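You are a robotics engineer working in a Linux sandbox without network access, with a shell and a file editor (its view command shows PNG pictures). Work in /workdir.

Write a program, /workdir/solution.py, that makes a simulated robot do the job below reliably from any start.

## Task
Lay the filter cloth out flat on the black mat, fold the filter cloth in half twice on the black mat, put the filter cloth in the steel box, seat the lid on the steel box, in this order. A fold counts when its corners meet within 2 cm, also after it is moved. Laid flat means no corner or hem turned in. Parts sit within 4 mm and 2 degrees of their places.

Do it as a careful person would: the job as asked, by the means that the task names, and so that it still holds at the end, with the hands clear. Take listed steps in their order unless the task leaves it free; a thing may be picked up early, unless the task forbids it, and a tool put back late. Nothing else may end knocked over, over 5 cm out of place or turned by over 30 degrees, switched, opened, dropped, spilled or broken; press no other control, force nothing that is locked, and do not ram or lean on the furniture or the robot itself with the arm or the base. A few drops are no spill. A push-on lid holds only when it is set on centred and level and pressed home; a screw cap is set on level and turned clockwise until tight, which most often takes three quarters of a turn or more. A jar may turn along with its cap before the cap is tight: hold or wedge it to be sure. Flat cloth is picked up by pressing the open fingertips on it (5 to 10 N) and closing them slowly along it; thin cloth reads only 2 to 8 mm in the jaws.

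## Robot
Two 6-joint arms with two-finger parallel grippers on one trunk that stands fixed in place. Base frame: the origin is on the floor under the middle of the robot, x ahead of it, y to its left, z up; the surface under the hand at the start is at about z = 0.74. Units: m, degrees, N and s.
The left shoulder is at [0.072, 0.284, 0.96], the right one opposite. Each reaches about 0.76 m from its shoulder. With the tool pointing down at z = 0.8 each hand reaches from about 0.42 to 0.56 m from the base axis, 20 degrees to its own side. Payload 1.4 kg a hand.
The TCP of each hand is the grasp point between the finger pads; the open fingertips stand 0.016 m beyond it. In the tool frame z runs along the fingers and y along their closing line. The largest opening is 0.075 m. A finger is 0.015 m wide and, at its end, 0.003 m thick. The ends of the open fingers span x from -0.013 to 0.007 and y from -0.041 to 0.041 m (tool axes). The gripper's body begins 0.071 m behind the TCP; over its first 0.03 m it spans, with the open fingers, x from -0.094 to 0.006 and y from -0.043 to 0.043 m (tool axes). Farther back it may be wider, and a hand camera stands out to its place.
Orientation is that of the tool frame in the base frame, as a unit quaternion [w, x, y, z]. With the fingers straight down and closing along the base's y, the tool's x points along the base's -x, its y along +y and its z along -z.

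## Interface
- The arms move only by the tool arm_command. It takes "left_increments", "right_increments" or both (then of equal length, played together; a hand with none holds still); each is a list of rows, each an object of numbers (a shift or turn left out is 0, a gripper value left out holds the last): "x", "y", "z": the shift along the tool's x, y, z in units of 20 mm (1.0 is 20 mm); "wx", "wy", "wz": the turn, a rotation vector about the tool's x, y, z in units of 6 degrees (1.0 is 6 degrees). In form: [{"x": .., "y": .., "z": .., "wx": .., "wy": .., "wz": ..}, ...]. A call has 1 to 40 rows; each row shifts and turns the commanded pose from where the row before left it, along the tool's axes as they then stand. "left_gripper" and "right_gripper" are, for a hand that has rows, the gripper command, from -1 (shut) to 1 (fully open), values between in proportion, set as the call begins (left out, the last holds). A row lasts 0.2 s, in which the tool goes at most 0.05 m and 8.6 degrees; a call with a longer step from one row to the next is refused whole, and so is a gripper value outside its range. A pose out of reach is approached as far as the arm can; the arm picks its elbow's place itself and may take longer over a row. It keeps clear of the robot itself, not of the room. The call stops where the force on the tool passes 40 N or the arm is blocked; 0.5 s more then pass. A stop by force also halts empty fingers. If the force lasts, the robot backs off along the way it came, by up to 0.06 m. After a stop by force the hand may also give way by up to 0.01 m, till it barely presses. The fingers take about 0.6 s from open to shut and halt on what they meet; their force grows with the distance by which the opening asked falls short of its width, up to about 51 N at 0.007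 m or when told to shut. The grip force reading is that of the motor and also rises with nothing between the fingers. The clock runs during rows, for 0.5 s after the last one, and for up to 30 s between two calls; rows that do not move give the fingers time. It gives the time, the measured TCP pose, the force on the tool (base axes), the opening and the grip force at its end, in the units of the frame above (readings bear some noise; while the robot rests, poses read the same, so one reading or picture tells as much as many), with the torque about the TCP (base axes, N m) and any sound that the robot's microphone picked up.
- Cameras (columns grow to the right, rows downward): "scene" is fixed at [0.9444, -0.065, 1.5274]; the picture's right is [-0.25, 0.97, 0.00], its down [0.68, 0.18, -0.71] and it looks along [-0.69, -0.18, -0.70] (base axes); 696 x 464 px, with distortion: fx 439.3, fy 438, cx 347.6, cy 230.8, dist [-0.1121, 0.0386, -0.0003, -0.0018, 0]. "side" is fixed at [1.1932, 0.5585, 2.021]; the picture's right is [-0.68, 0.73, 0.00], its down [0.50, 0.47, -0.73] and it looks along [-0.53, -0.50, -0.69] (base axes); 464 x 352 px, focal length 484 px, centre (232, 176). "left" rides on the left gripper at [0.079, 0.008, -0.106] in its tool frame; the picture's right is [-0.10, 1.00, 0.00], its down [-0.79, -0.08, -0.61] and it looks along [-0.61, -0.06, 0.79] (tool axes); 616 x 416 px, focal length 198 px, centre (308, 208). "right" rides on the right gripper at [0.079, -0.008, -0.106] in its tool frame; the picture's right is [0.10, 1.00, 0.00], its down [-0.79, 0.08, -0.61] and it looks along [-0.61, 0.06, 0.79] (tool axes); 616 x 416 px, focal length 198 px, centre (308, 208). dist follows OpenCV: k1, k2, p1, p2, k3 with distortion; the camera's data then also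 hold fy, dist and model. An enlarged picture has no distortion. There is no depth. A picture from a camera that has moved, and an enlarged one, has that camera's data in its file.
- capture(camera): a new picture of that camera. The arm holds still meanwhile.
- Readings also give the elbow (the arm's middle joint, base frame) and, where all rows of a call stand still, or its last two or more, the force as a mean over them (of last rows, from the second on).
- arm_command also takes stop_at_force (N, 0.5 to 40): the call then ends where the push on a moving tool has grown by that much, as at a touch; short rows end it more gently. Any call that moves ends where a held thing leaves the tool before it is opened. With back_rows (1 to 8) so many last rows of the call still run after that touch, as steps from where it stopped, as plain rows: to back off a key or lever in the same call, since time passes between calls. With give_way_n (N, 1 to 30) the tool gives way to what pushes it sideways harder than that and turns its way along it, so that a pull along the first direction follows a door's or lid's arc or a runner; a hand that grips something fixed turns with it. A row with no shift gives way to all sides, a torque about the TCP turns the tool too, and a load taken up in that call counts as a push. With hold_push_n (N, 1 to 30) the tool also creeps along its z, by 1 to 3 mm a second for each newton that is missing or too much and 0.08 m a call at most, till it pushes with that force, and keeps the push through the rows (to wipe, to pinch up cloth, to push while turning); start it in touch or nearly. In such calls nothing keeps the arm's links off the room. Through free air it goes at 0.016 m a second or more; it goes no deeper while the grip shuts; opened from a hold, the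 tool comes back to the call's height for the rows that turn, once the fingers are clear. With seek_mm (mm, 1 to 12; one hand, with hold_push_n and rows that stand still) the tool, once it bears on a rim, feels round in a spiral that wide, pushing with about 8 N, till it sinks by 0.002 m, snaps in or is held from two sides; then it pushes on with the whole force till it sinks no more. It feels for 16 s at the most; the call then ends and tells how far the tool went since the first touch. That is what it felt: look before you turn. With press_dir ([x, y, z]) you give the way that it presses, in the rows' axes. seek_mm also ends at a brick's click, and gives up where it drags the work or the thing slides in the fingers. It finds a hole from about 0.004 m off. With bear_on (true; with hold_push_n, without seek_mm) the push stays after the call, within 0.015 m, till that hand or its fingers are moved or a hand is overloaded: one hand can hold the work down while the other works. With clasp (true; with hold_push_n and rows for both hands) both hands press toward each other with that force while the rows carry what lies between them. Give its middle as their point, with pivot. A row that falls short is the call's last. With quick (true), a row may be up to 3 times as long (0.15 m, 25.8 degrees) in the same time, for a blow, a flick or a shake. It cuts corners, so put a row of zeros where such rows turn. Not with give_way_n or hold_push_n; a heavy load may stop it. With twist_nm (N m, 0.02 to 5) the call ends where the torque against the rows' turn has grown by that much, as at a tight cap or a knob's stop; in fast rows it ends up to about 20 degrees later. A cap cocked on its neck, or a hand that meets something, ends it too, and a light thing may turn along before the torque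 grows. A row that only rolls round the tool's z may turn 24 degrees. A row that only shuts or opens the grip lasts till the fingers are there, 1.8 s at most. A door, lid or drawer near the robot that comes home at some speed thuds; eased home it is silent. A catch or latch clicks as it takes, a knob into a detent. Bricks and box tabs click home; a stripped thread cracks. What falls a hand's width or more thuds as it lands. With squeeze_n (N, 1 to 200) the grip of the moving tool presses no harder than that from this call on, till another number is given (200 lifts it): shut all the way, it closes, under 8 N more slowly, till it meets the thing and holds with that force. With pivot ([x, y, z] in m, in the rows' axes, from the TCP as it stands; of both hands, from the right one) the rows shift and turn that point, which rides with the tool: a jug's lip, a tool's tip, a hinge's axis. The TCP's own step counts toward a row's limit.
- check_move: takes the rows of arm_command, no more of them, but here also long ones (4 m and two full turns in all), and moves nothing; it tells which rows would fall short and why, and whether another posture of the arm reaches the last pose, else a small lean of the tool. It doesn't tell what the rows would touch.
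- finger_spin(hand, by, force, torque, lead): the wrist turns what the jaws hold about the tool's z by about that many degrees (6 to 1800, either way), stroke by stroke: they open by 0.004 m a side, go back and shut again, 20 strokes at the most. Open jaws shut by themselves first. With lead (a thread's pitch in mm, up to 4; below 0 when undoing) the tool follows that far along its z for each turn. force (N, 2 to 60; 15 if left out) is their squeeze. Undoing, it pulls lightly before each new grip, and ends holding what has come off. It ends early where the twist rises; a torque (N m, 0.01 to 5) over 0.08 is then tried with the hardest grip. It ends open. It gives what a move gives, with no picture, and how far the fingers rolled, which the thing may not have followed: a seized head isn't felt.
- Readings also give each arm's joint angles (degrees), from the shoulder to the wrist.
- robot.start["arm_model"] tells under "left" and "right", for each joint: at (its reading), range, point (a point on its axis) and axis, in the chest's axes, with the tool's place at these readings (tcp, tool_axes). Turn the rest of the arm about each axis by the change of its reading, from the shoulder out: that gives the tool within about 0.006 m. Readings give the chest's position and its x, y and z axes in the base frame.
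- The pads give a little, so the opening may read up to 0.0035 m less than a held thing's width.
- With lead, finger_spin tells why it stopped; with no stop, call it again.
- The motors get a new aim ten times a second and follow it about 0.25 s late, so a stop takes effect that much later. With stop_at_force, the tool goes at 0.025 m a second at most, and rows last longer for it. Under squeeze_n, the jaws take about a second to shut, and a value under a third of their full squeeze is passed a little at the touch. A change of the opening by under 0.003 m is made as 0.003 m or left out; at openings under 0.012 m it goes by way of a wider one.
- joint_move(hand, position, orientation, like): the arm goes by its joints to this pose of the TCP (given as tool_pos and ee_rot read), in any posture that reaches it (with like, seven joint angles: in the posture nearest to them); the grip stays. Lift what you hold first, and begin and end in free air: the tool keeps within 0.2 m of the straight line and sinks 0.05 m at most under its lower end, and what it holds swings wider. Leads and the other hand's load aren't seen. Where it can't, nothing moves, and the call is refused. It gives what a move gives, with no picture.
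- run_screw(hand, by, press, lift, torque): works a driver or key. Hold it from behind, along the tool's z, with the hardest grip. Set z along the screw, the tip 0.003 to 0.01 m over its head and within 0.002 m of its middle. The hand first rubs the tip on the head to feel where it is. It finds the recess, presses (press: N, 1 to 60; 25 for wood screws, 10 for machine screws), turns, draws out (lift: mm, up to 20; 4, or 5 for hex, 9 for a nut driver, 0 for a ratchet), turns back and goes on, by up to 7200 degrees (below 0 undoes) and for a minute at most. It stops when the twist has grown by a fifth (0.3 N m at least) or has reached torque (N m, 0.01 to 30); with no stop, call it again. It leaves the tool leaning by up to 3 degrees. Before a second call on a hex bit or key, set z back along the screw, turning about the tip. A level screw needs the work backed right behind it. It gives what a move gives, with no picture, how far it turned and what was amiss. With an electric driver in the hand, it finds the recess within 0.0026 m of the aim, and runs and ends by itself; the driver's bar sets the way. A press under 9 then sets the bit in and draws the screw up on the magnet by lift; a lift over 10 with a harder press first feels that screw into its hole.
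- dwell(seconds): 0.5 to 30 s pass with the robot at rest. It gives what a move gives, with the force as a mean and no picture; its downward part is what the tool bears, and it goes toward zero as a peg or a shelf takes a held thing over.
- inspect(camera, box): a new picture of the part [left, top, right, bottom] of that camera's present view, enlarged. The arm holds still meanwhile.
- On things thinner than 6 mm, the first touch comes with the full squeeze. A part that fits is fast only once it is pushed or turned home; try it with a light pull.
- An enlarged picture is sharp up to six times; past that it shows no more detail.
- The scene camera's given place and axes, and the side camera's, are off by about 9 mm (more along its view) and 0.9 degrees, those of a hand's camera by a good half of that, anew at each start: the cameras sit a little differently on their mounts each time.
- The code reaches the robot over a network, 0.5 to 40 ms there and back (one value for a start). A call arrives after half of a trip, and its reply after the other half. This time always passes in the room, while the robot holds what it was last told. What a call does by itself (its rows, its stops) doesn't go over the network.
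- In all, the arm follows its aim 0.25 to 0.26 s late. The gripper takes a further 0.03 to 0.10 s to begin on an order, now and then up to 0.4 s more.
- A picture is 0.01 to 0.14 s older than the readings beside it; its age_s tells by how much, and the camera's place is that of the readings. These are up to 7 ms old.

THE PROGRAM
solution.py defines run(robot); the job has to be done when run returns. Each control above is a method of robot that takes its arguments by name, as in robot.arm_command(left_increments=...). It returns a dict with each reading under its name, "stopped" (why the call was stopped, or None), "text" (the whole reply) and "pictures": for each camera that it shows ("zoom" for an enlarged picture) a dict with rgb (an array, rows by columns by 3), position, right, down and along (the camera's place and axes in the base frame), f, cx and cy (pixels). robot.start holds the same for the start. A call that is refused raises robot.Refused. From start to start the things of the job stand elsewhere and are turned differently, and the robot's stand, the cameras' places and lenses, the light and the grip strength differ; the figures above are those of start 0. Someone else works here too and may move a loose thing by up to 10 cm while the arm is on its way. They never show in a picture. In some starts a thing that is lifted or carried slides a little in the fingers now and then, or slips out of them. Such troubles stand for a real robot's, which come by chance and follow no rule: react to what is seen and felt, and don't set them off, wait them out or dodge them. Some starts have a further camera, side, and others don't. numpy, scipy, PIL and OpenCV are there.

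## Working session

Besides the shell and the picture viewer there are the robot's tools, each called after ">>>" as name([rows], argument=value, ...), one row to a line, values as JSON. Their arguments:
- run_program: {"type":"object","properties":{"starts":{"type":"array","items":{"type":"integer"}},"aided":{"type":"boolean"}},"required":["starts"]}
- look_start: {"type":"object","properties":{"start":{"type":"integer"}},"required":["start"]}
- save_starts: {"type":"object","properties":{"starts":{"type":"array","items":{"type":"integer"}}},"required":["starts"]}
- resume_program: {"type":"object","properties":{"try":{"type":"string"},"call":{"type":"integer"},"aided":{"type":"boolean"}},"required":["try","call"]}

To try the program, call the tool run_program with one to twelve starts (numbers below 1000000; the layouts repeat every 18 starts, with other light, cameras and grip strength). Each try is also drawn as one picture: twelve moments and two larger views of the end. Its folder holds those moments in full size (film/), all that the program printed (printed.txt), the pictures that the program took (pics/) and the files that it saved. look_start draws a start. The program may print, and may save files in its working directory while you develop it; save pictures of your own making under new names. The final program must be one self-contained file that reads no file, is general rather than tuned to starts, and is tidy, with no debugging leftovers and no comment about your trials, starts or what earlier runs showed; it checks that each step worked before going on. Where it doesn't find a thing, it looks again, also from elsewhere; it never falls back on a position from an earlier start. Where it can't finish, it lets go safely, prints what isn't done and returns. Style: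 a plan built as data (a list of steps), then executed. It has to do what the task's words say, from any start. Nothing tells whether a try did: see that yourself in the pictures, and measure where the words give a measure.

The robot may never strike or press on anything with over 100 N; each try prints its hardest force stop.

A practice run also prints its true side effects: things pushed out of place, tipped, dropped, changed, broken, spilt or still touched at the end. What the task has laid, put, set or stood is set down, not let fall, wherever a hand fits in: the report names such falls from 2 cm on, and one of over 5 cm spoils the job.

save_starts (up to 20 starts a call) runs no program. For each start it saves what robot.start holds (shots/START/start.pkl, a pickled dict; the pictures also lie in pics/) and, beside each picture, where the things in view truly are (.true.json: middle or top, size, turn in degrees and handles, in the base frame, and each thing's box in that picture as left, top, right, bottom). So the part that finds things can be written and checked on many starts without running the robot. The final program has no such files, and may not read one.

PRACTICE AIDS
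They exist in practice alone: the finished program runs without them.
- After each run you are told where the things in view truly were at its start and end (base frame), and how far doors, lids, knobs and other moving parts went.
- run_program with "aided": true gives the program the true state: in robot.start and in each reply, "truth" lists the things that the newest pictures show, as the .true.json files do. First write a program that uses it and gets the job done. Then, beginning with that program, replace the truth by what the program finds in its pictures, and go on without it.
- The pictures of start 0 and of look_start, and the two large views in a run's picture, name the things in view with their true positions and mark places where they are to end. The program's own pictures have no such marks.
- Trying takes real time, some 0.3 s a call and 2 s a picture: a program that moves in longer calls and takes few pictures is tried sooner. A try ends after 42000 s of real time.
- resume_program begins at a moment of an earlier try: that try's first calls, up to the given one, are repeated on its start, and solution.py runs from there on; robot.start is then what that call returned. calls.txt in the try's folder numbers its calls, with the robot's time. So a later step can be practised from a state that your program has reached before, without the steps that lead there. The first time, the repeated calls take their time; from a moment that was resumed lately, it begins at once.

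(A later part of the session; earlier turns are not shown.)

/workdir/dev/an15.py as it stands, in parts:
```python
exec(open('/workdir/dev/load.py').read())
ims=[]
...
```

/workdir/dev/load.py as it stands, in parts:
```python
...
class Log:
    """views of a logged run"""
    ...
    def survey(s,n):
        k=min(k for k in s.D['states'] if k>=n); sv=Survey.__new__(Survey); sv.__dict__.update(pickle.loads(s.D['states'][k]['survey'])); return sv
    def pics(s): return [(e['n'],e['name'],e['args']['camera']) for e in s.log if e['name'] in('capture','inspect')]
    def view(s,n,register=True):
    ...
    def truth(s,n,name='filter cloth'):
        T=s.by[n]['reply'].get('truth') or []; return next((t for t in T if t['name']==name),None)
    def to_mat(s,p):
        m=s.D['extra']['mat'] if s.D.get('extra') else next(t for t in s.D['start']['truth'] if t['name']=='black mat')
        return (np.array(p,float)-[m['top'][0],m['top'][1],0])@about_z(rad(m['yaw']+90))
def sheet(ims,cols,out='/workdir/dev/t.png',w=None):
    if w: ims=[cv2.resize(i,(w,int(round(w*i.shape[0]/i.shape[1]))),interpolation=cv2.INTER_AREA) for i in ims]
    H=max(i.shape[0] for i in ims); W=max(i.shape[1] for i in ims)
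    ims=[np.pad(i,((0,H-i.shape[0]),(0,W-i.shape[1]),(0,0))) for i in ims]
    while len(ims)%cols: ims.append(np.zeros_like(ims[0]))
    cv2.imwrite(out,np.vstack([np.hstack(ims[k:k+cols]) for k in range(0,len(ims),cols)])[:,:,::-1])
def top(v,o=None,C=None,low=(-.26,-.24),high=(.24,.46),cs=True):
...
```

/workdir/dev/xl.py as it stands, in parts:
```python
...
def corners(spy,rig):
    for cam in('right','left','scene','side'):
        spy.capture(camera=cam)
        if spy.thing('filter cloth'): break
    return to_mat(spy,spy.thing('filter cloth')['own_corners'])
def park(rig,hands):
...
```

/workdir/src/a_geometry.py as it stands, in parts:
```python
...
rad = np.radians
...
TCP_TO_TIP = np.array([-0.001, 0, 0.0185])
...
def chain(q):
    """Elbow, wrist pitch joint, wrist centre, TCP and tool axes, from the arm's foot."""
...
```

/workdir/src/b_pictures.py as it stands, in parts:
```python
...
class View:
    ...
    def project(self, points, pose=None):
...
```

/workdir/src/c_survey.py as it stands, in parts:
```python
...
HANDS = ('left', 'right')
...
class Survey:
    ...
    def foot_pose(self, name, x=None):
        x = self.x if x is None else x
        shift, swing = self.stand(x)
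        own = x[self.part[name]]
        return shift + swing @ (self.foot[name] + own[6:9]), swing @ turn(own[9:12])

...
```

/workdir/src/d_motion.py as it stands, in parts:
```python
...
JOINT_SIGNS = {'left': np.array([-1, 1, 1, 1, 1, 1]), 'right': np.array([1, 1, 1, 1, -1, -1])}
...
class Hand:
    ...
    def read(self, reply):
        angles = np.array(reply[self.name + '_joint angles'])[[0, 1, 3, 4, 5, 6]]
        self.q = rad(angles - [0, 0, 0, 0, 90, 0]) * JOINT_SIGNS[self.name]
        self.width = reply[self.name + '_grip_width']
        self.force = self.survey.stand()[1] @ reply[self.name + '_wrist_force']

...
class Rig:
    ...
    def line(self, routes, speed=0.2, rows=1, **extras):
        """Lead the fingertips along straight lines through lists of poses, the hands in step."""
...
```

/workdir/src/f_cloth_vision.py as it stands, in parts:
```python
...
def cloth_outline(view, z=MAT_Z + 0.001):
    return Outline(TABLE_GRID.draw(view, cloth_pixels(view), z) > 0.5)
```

View /workdir/dev/t.png

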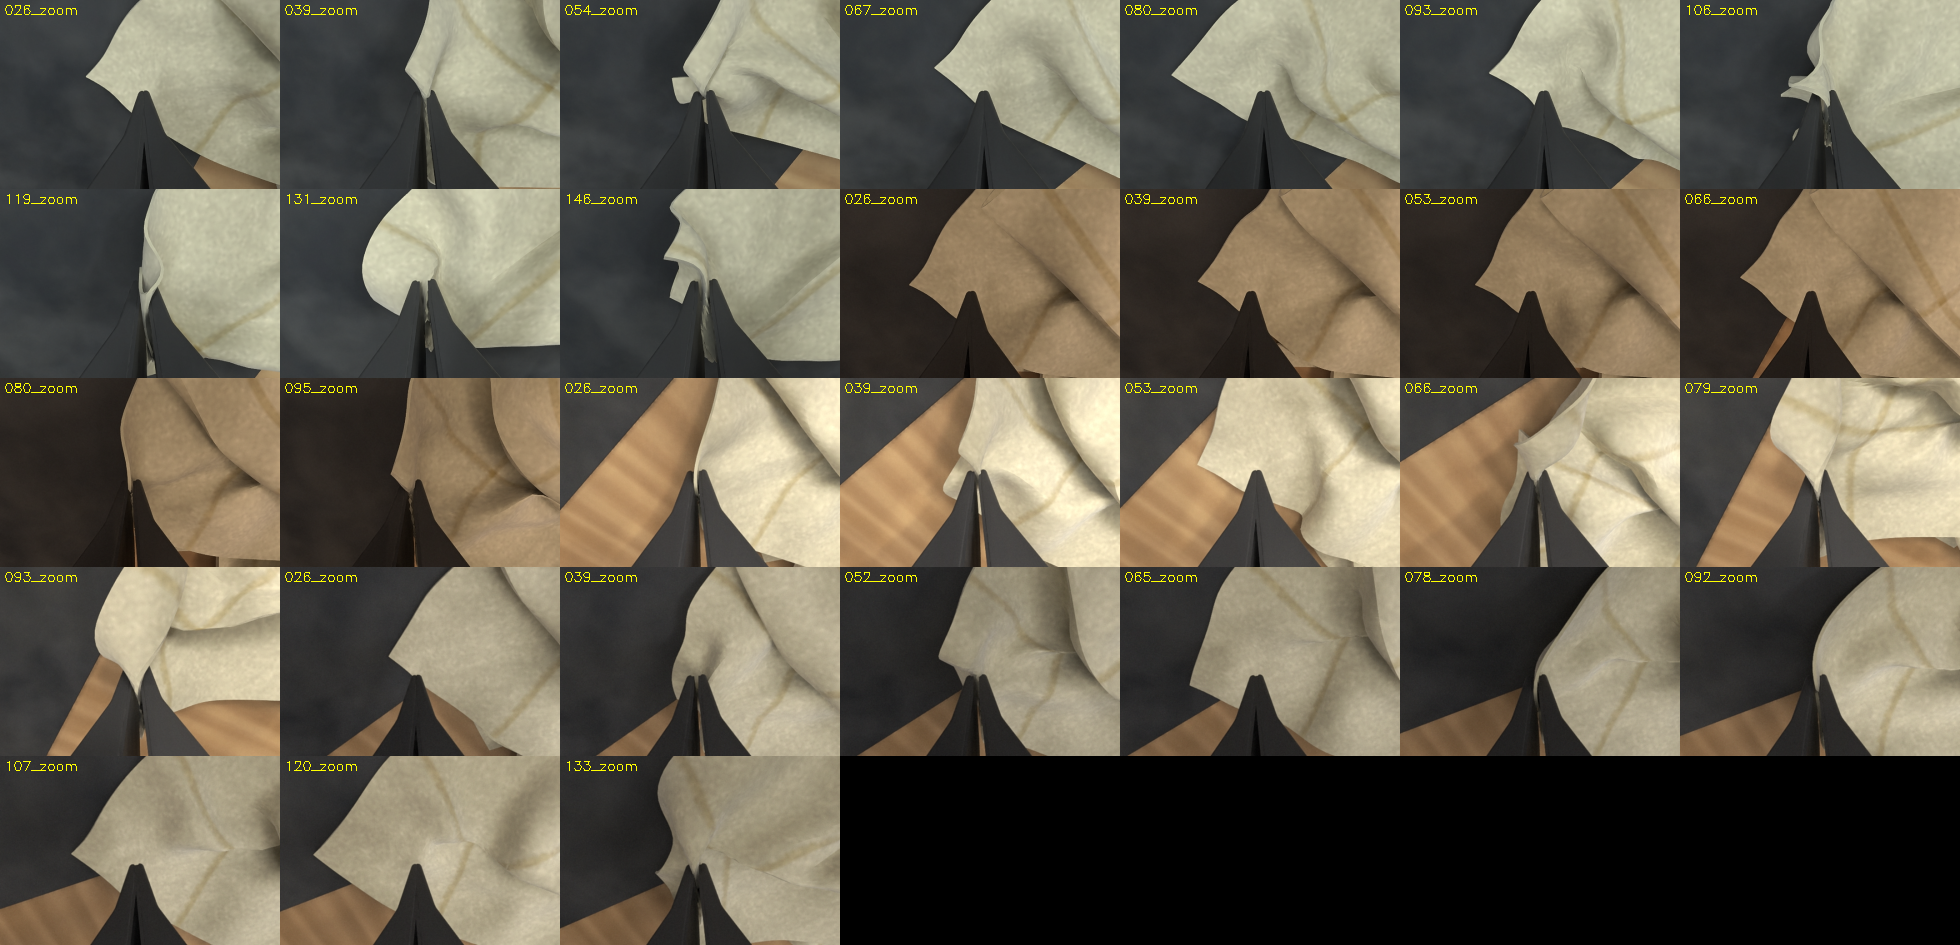

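```bash
cd /workdir; cat > dev/an16.py <<'E'
exec(open('/workdir/dev/load.py').read())
ims=[]
for s in (10,7,3,17):
    G=Log(f'006_start{s}'); P=[p for p in G.pics() if p[1]=='capture' and p[2]=='left'][4:]
    for n,_,_ in P:
        v=G.view(n); o=cloth_outline(v); T=G.truth(n); C=G.to_mat(T['own_corners']); c=C[2,:2]
        im=top(v,o,C,low=c-.07,high=c+.0705); im=cv2.resize(im,(240,240),interpolation=cv2.INTER_CUBIC); cv2.putText(im,f'{s} {n}',(4,14),0,.5,(255,255,0)); ims.append(im)
sheet(ims,8)
E
python3 dev/an16.py
```

```text
(no output)
```

View /workdir/dev/t.png

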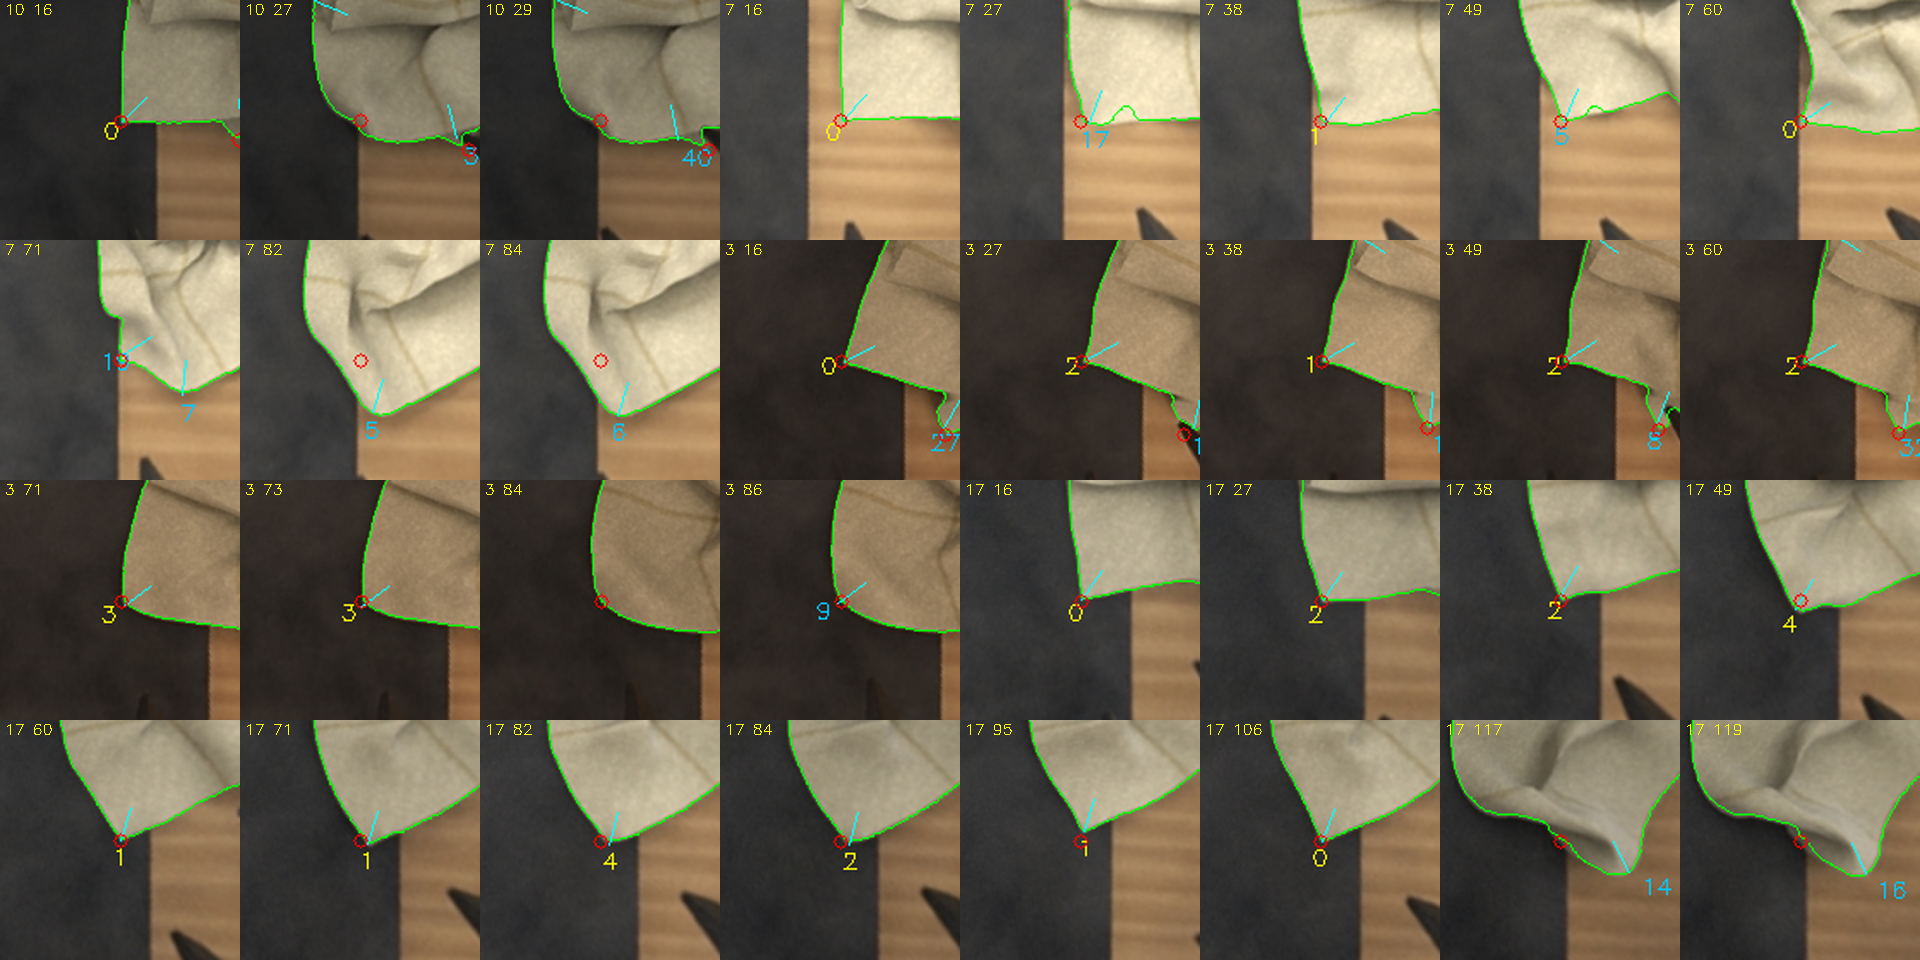

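```bash
cd /workdir; cat > dev/an17.py <<'E'
exec(open('/workdir/dev/load.py').read())
ims=[]
class R: pass
def balls(sv,name,q):
    foot,lean=sv.foot_pose(name); el,jo,wr,tcp,A=chain(q+sv.x[sv.part[name]][:6])
    W=lambda p:foot+lean@p
    return W(np.zeros(3)),W(el),W(jo),W(wr),W(tcp),lean@A
def draw(v,sv,qs,k=1):
    im=cv2.resize(np.ascontiguousarray(v.rgb),None,fx=k,fy=k,interpolation=cv2.INTER_CUBIC)
    im=np.uint8(255*(im/255.)**.6)
    for name,q in qs.items():
        f,el,jo,wr,tcp,A=balls(sv,name,q)
        P=lambda p:tuple((v.project(p)*k).astype(int))
        for a,b in((f,el),(el,jo),(jo,wr),(wr,wr+A[:,2]*.1)): cv2.line(im,P(a),P(b),(255,0,0),1)
        for z in(-.071,-.101):
            pts=[tcp+A@[x,y,z] for x,y in((-.094,-.043),(.006,-.043),(.006,.043),(-.094,.043))]
            for i in range(4): cv2.line(im,P(pts[i]),P(pts[i-1]),(0,255,0),1)
        cv2.circle(im,P(tcp+A@[.079,.008*(1 if name=='left' else -1),-.106]),3,(0,255,255),-1); cv2.circle(im,P(tcp+A@TCP_TO_TIP),2,(255,255,0),-1)
    return im
def qof(G,n,name):
    e=[e for e in G.log if e['n']<=n and name+'_joint angles' in e['reply']][-1]
    return rad(np.array(e['reply'][name+'_joint angles'])[[0,1,3,4,5,6]]-[0,0,0,0,90,0])*JOINT_SIGNS[name]
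for run,ks in (('005_start5',(-4,-3)),('005_start16',(-5,)),('005_start15',(-5,-6,-4))):
    G=Log(run); P=G.pics()
    for k in ks:
        n=P[k][0]; v=G.view(n); ims.append(draw(v,G.survey(n),{h:qof(G,n,h) for h in HANDS},2))
sheet(ims,3,w=660)
E
python3 dev/an17.py
```

```text
(no output)
```

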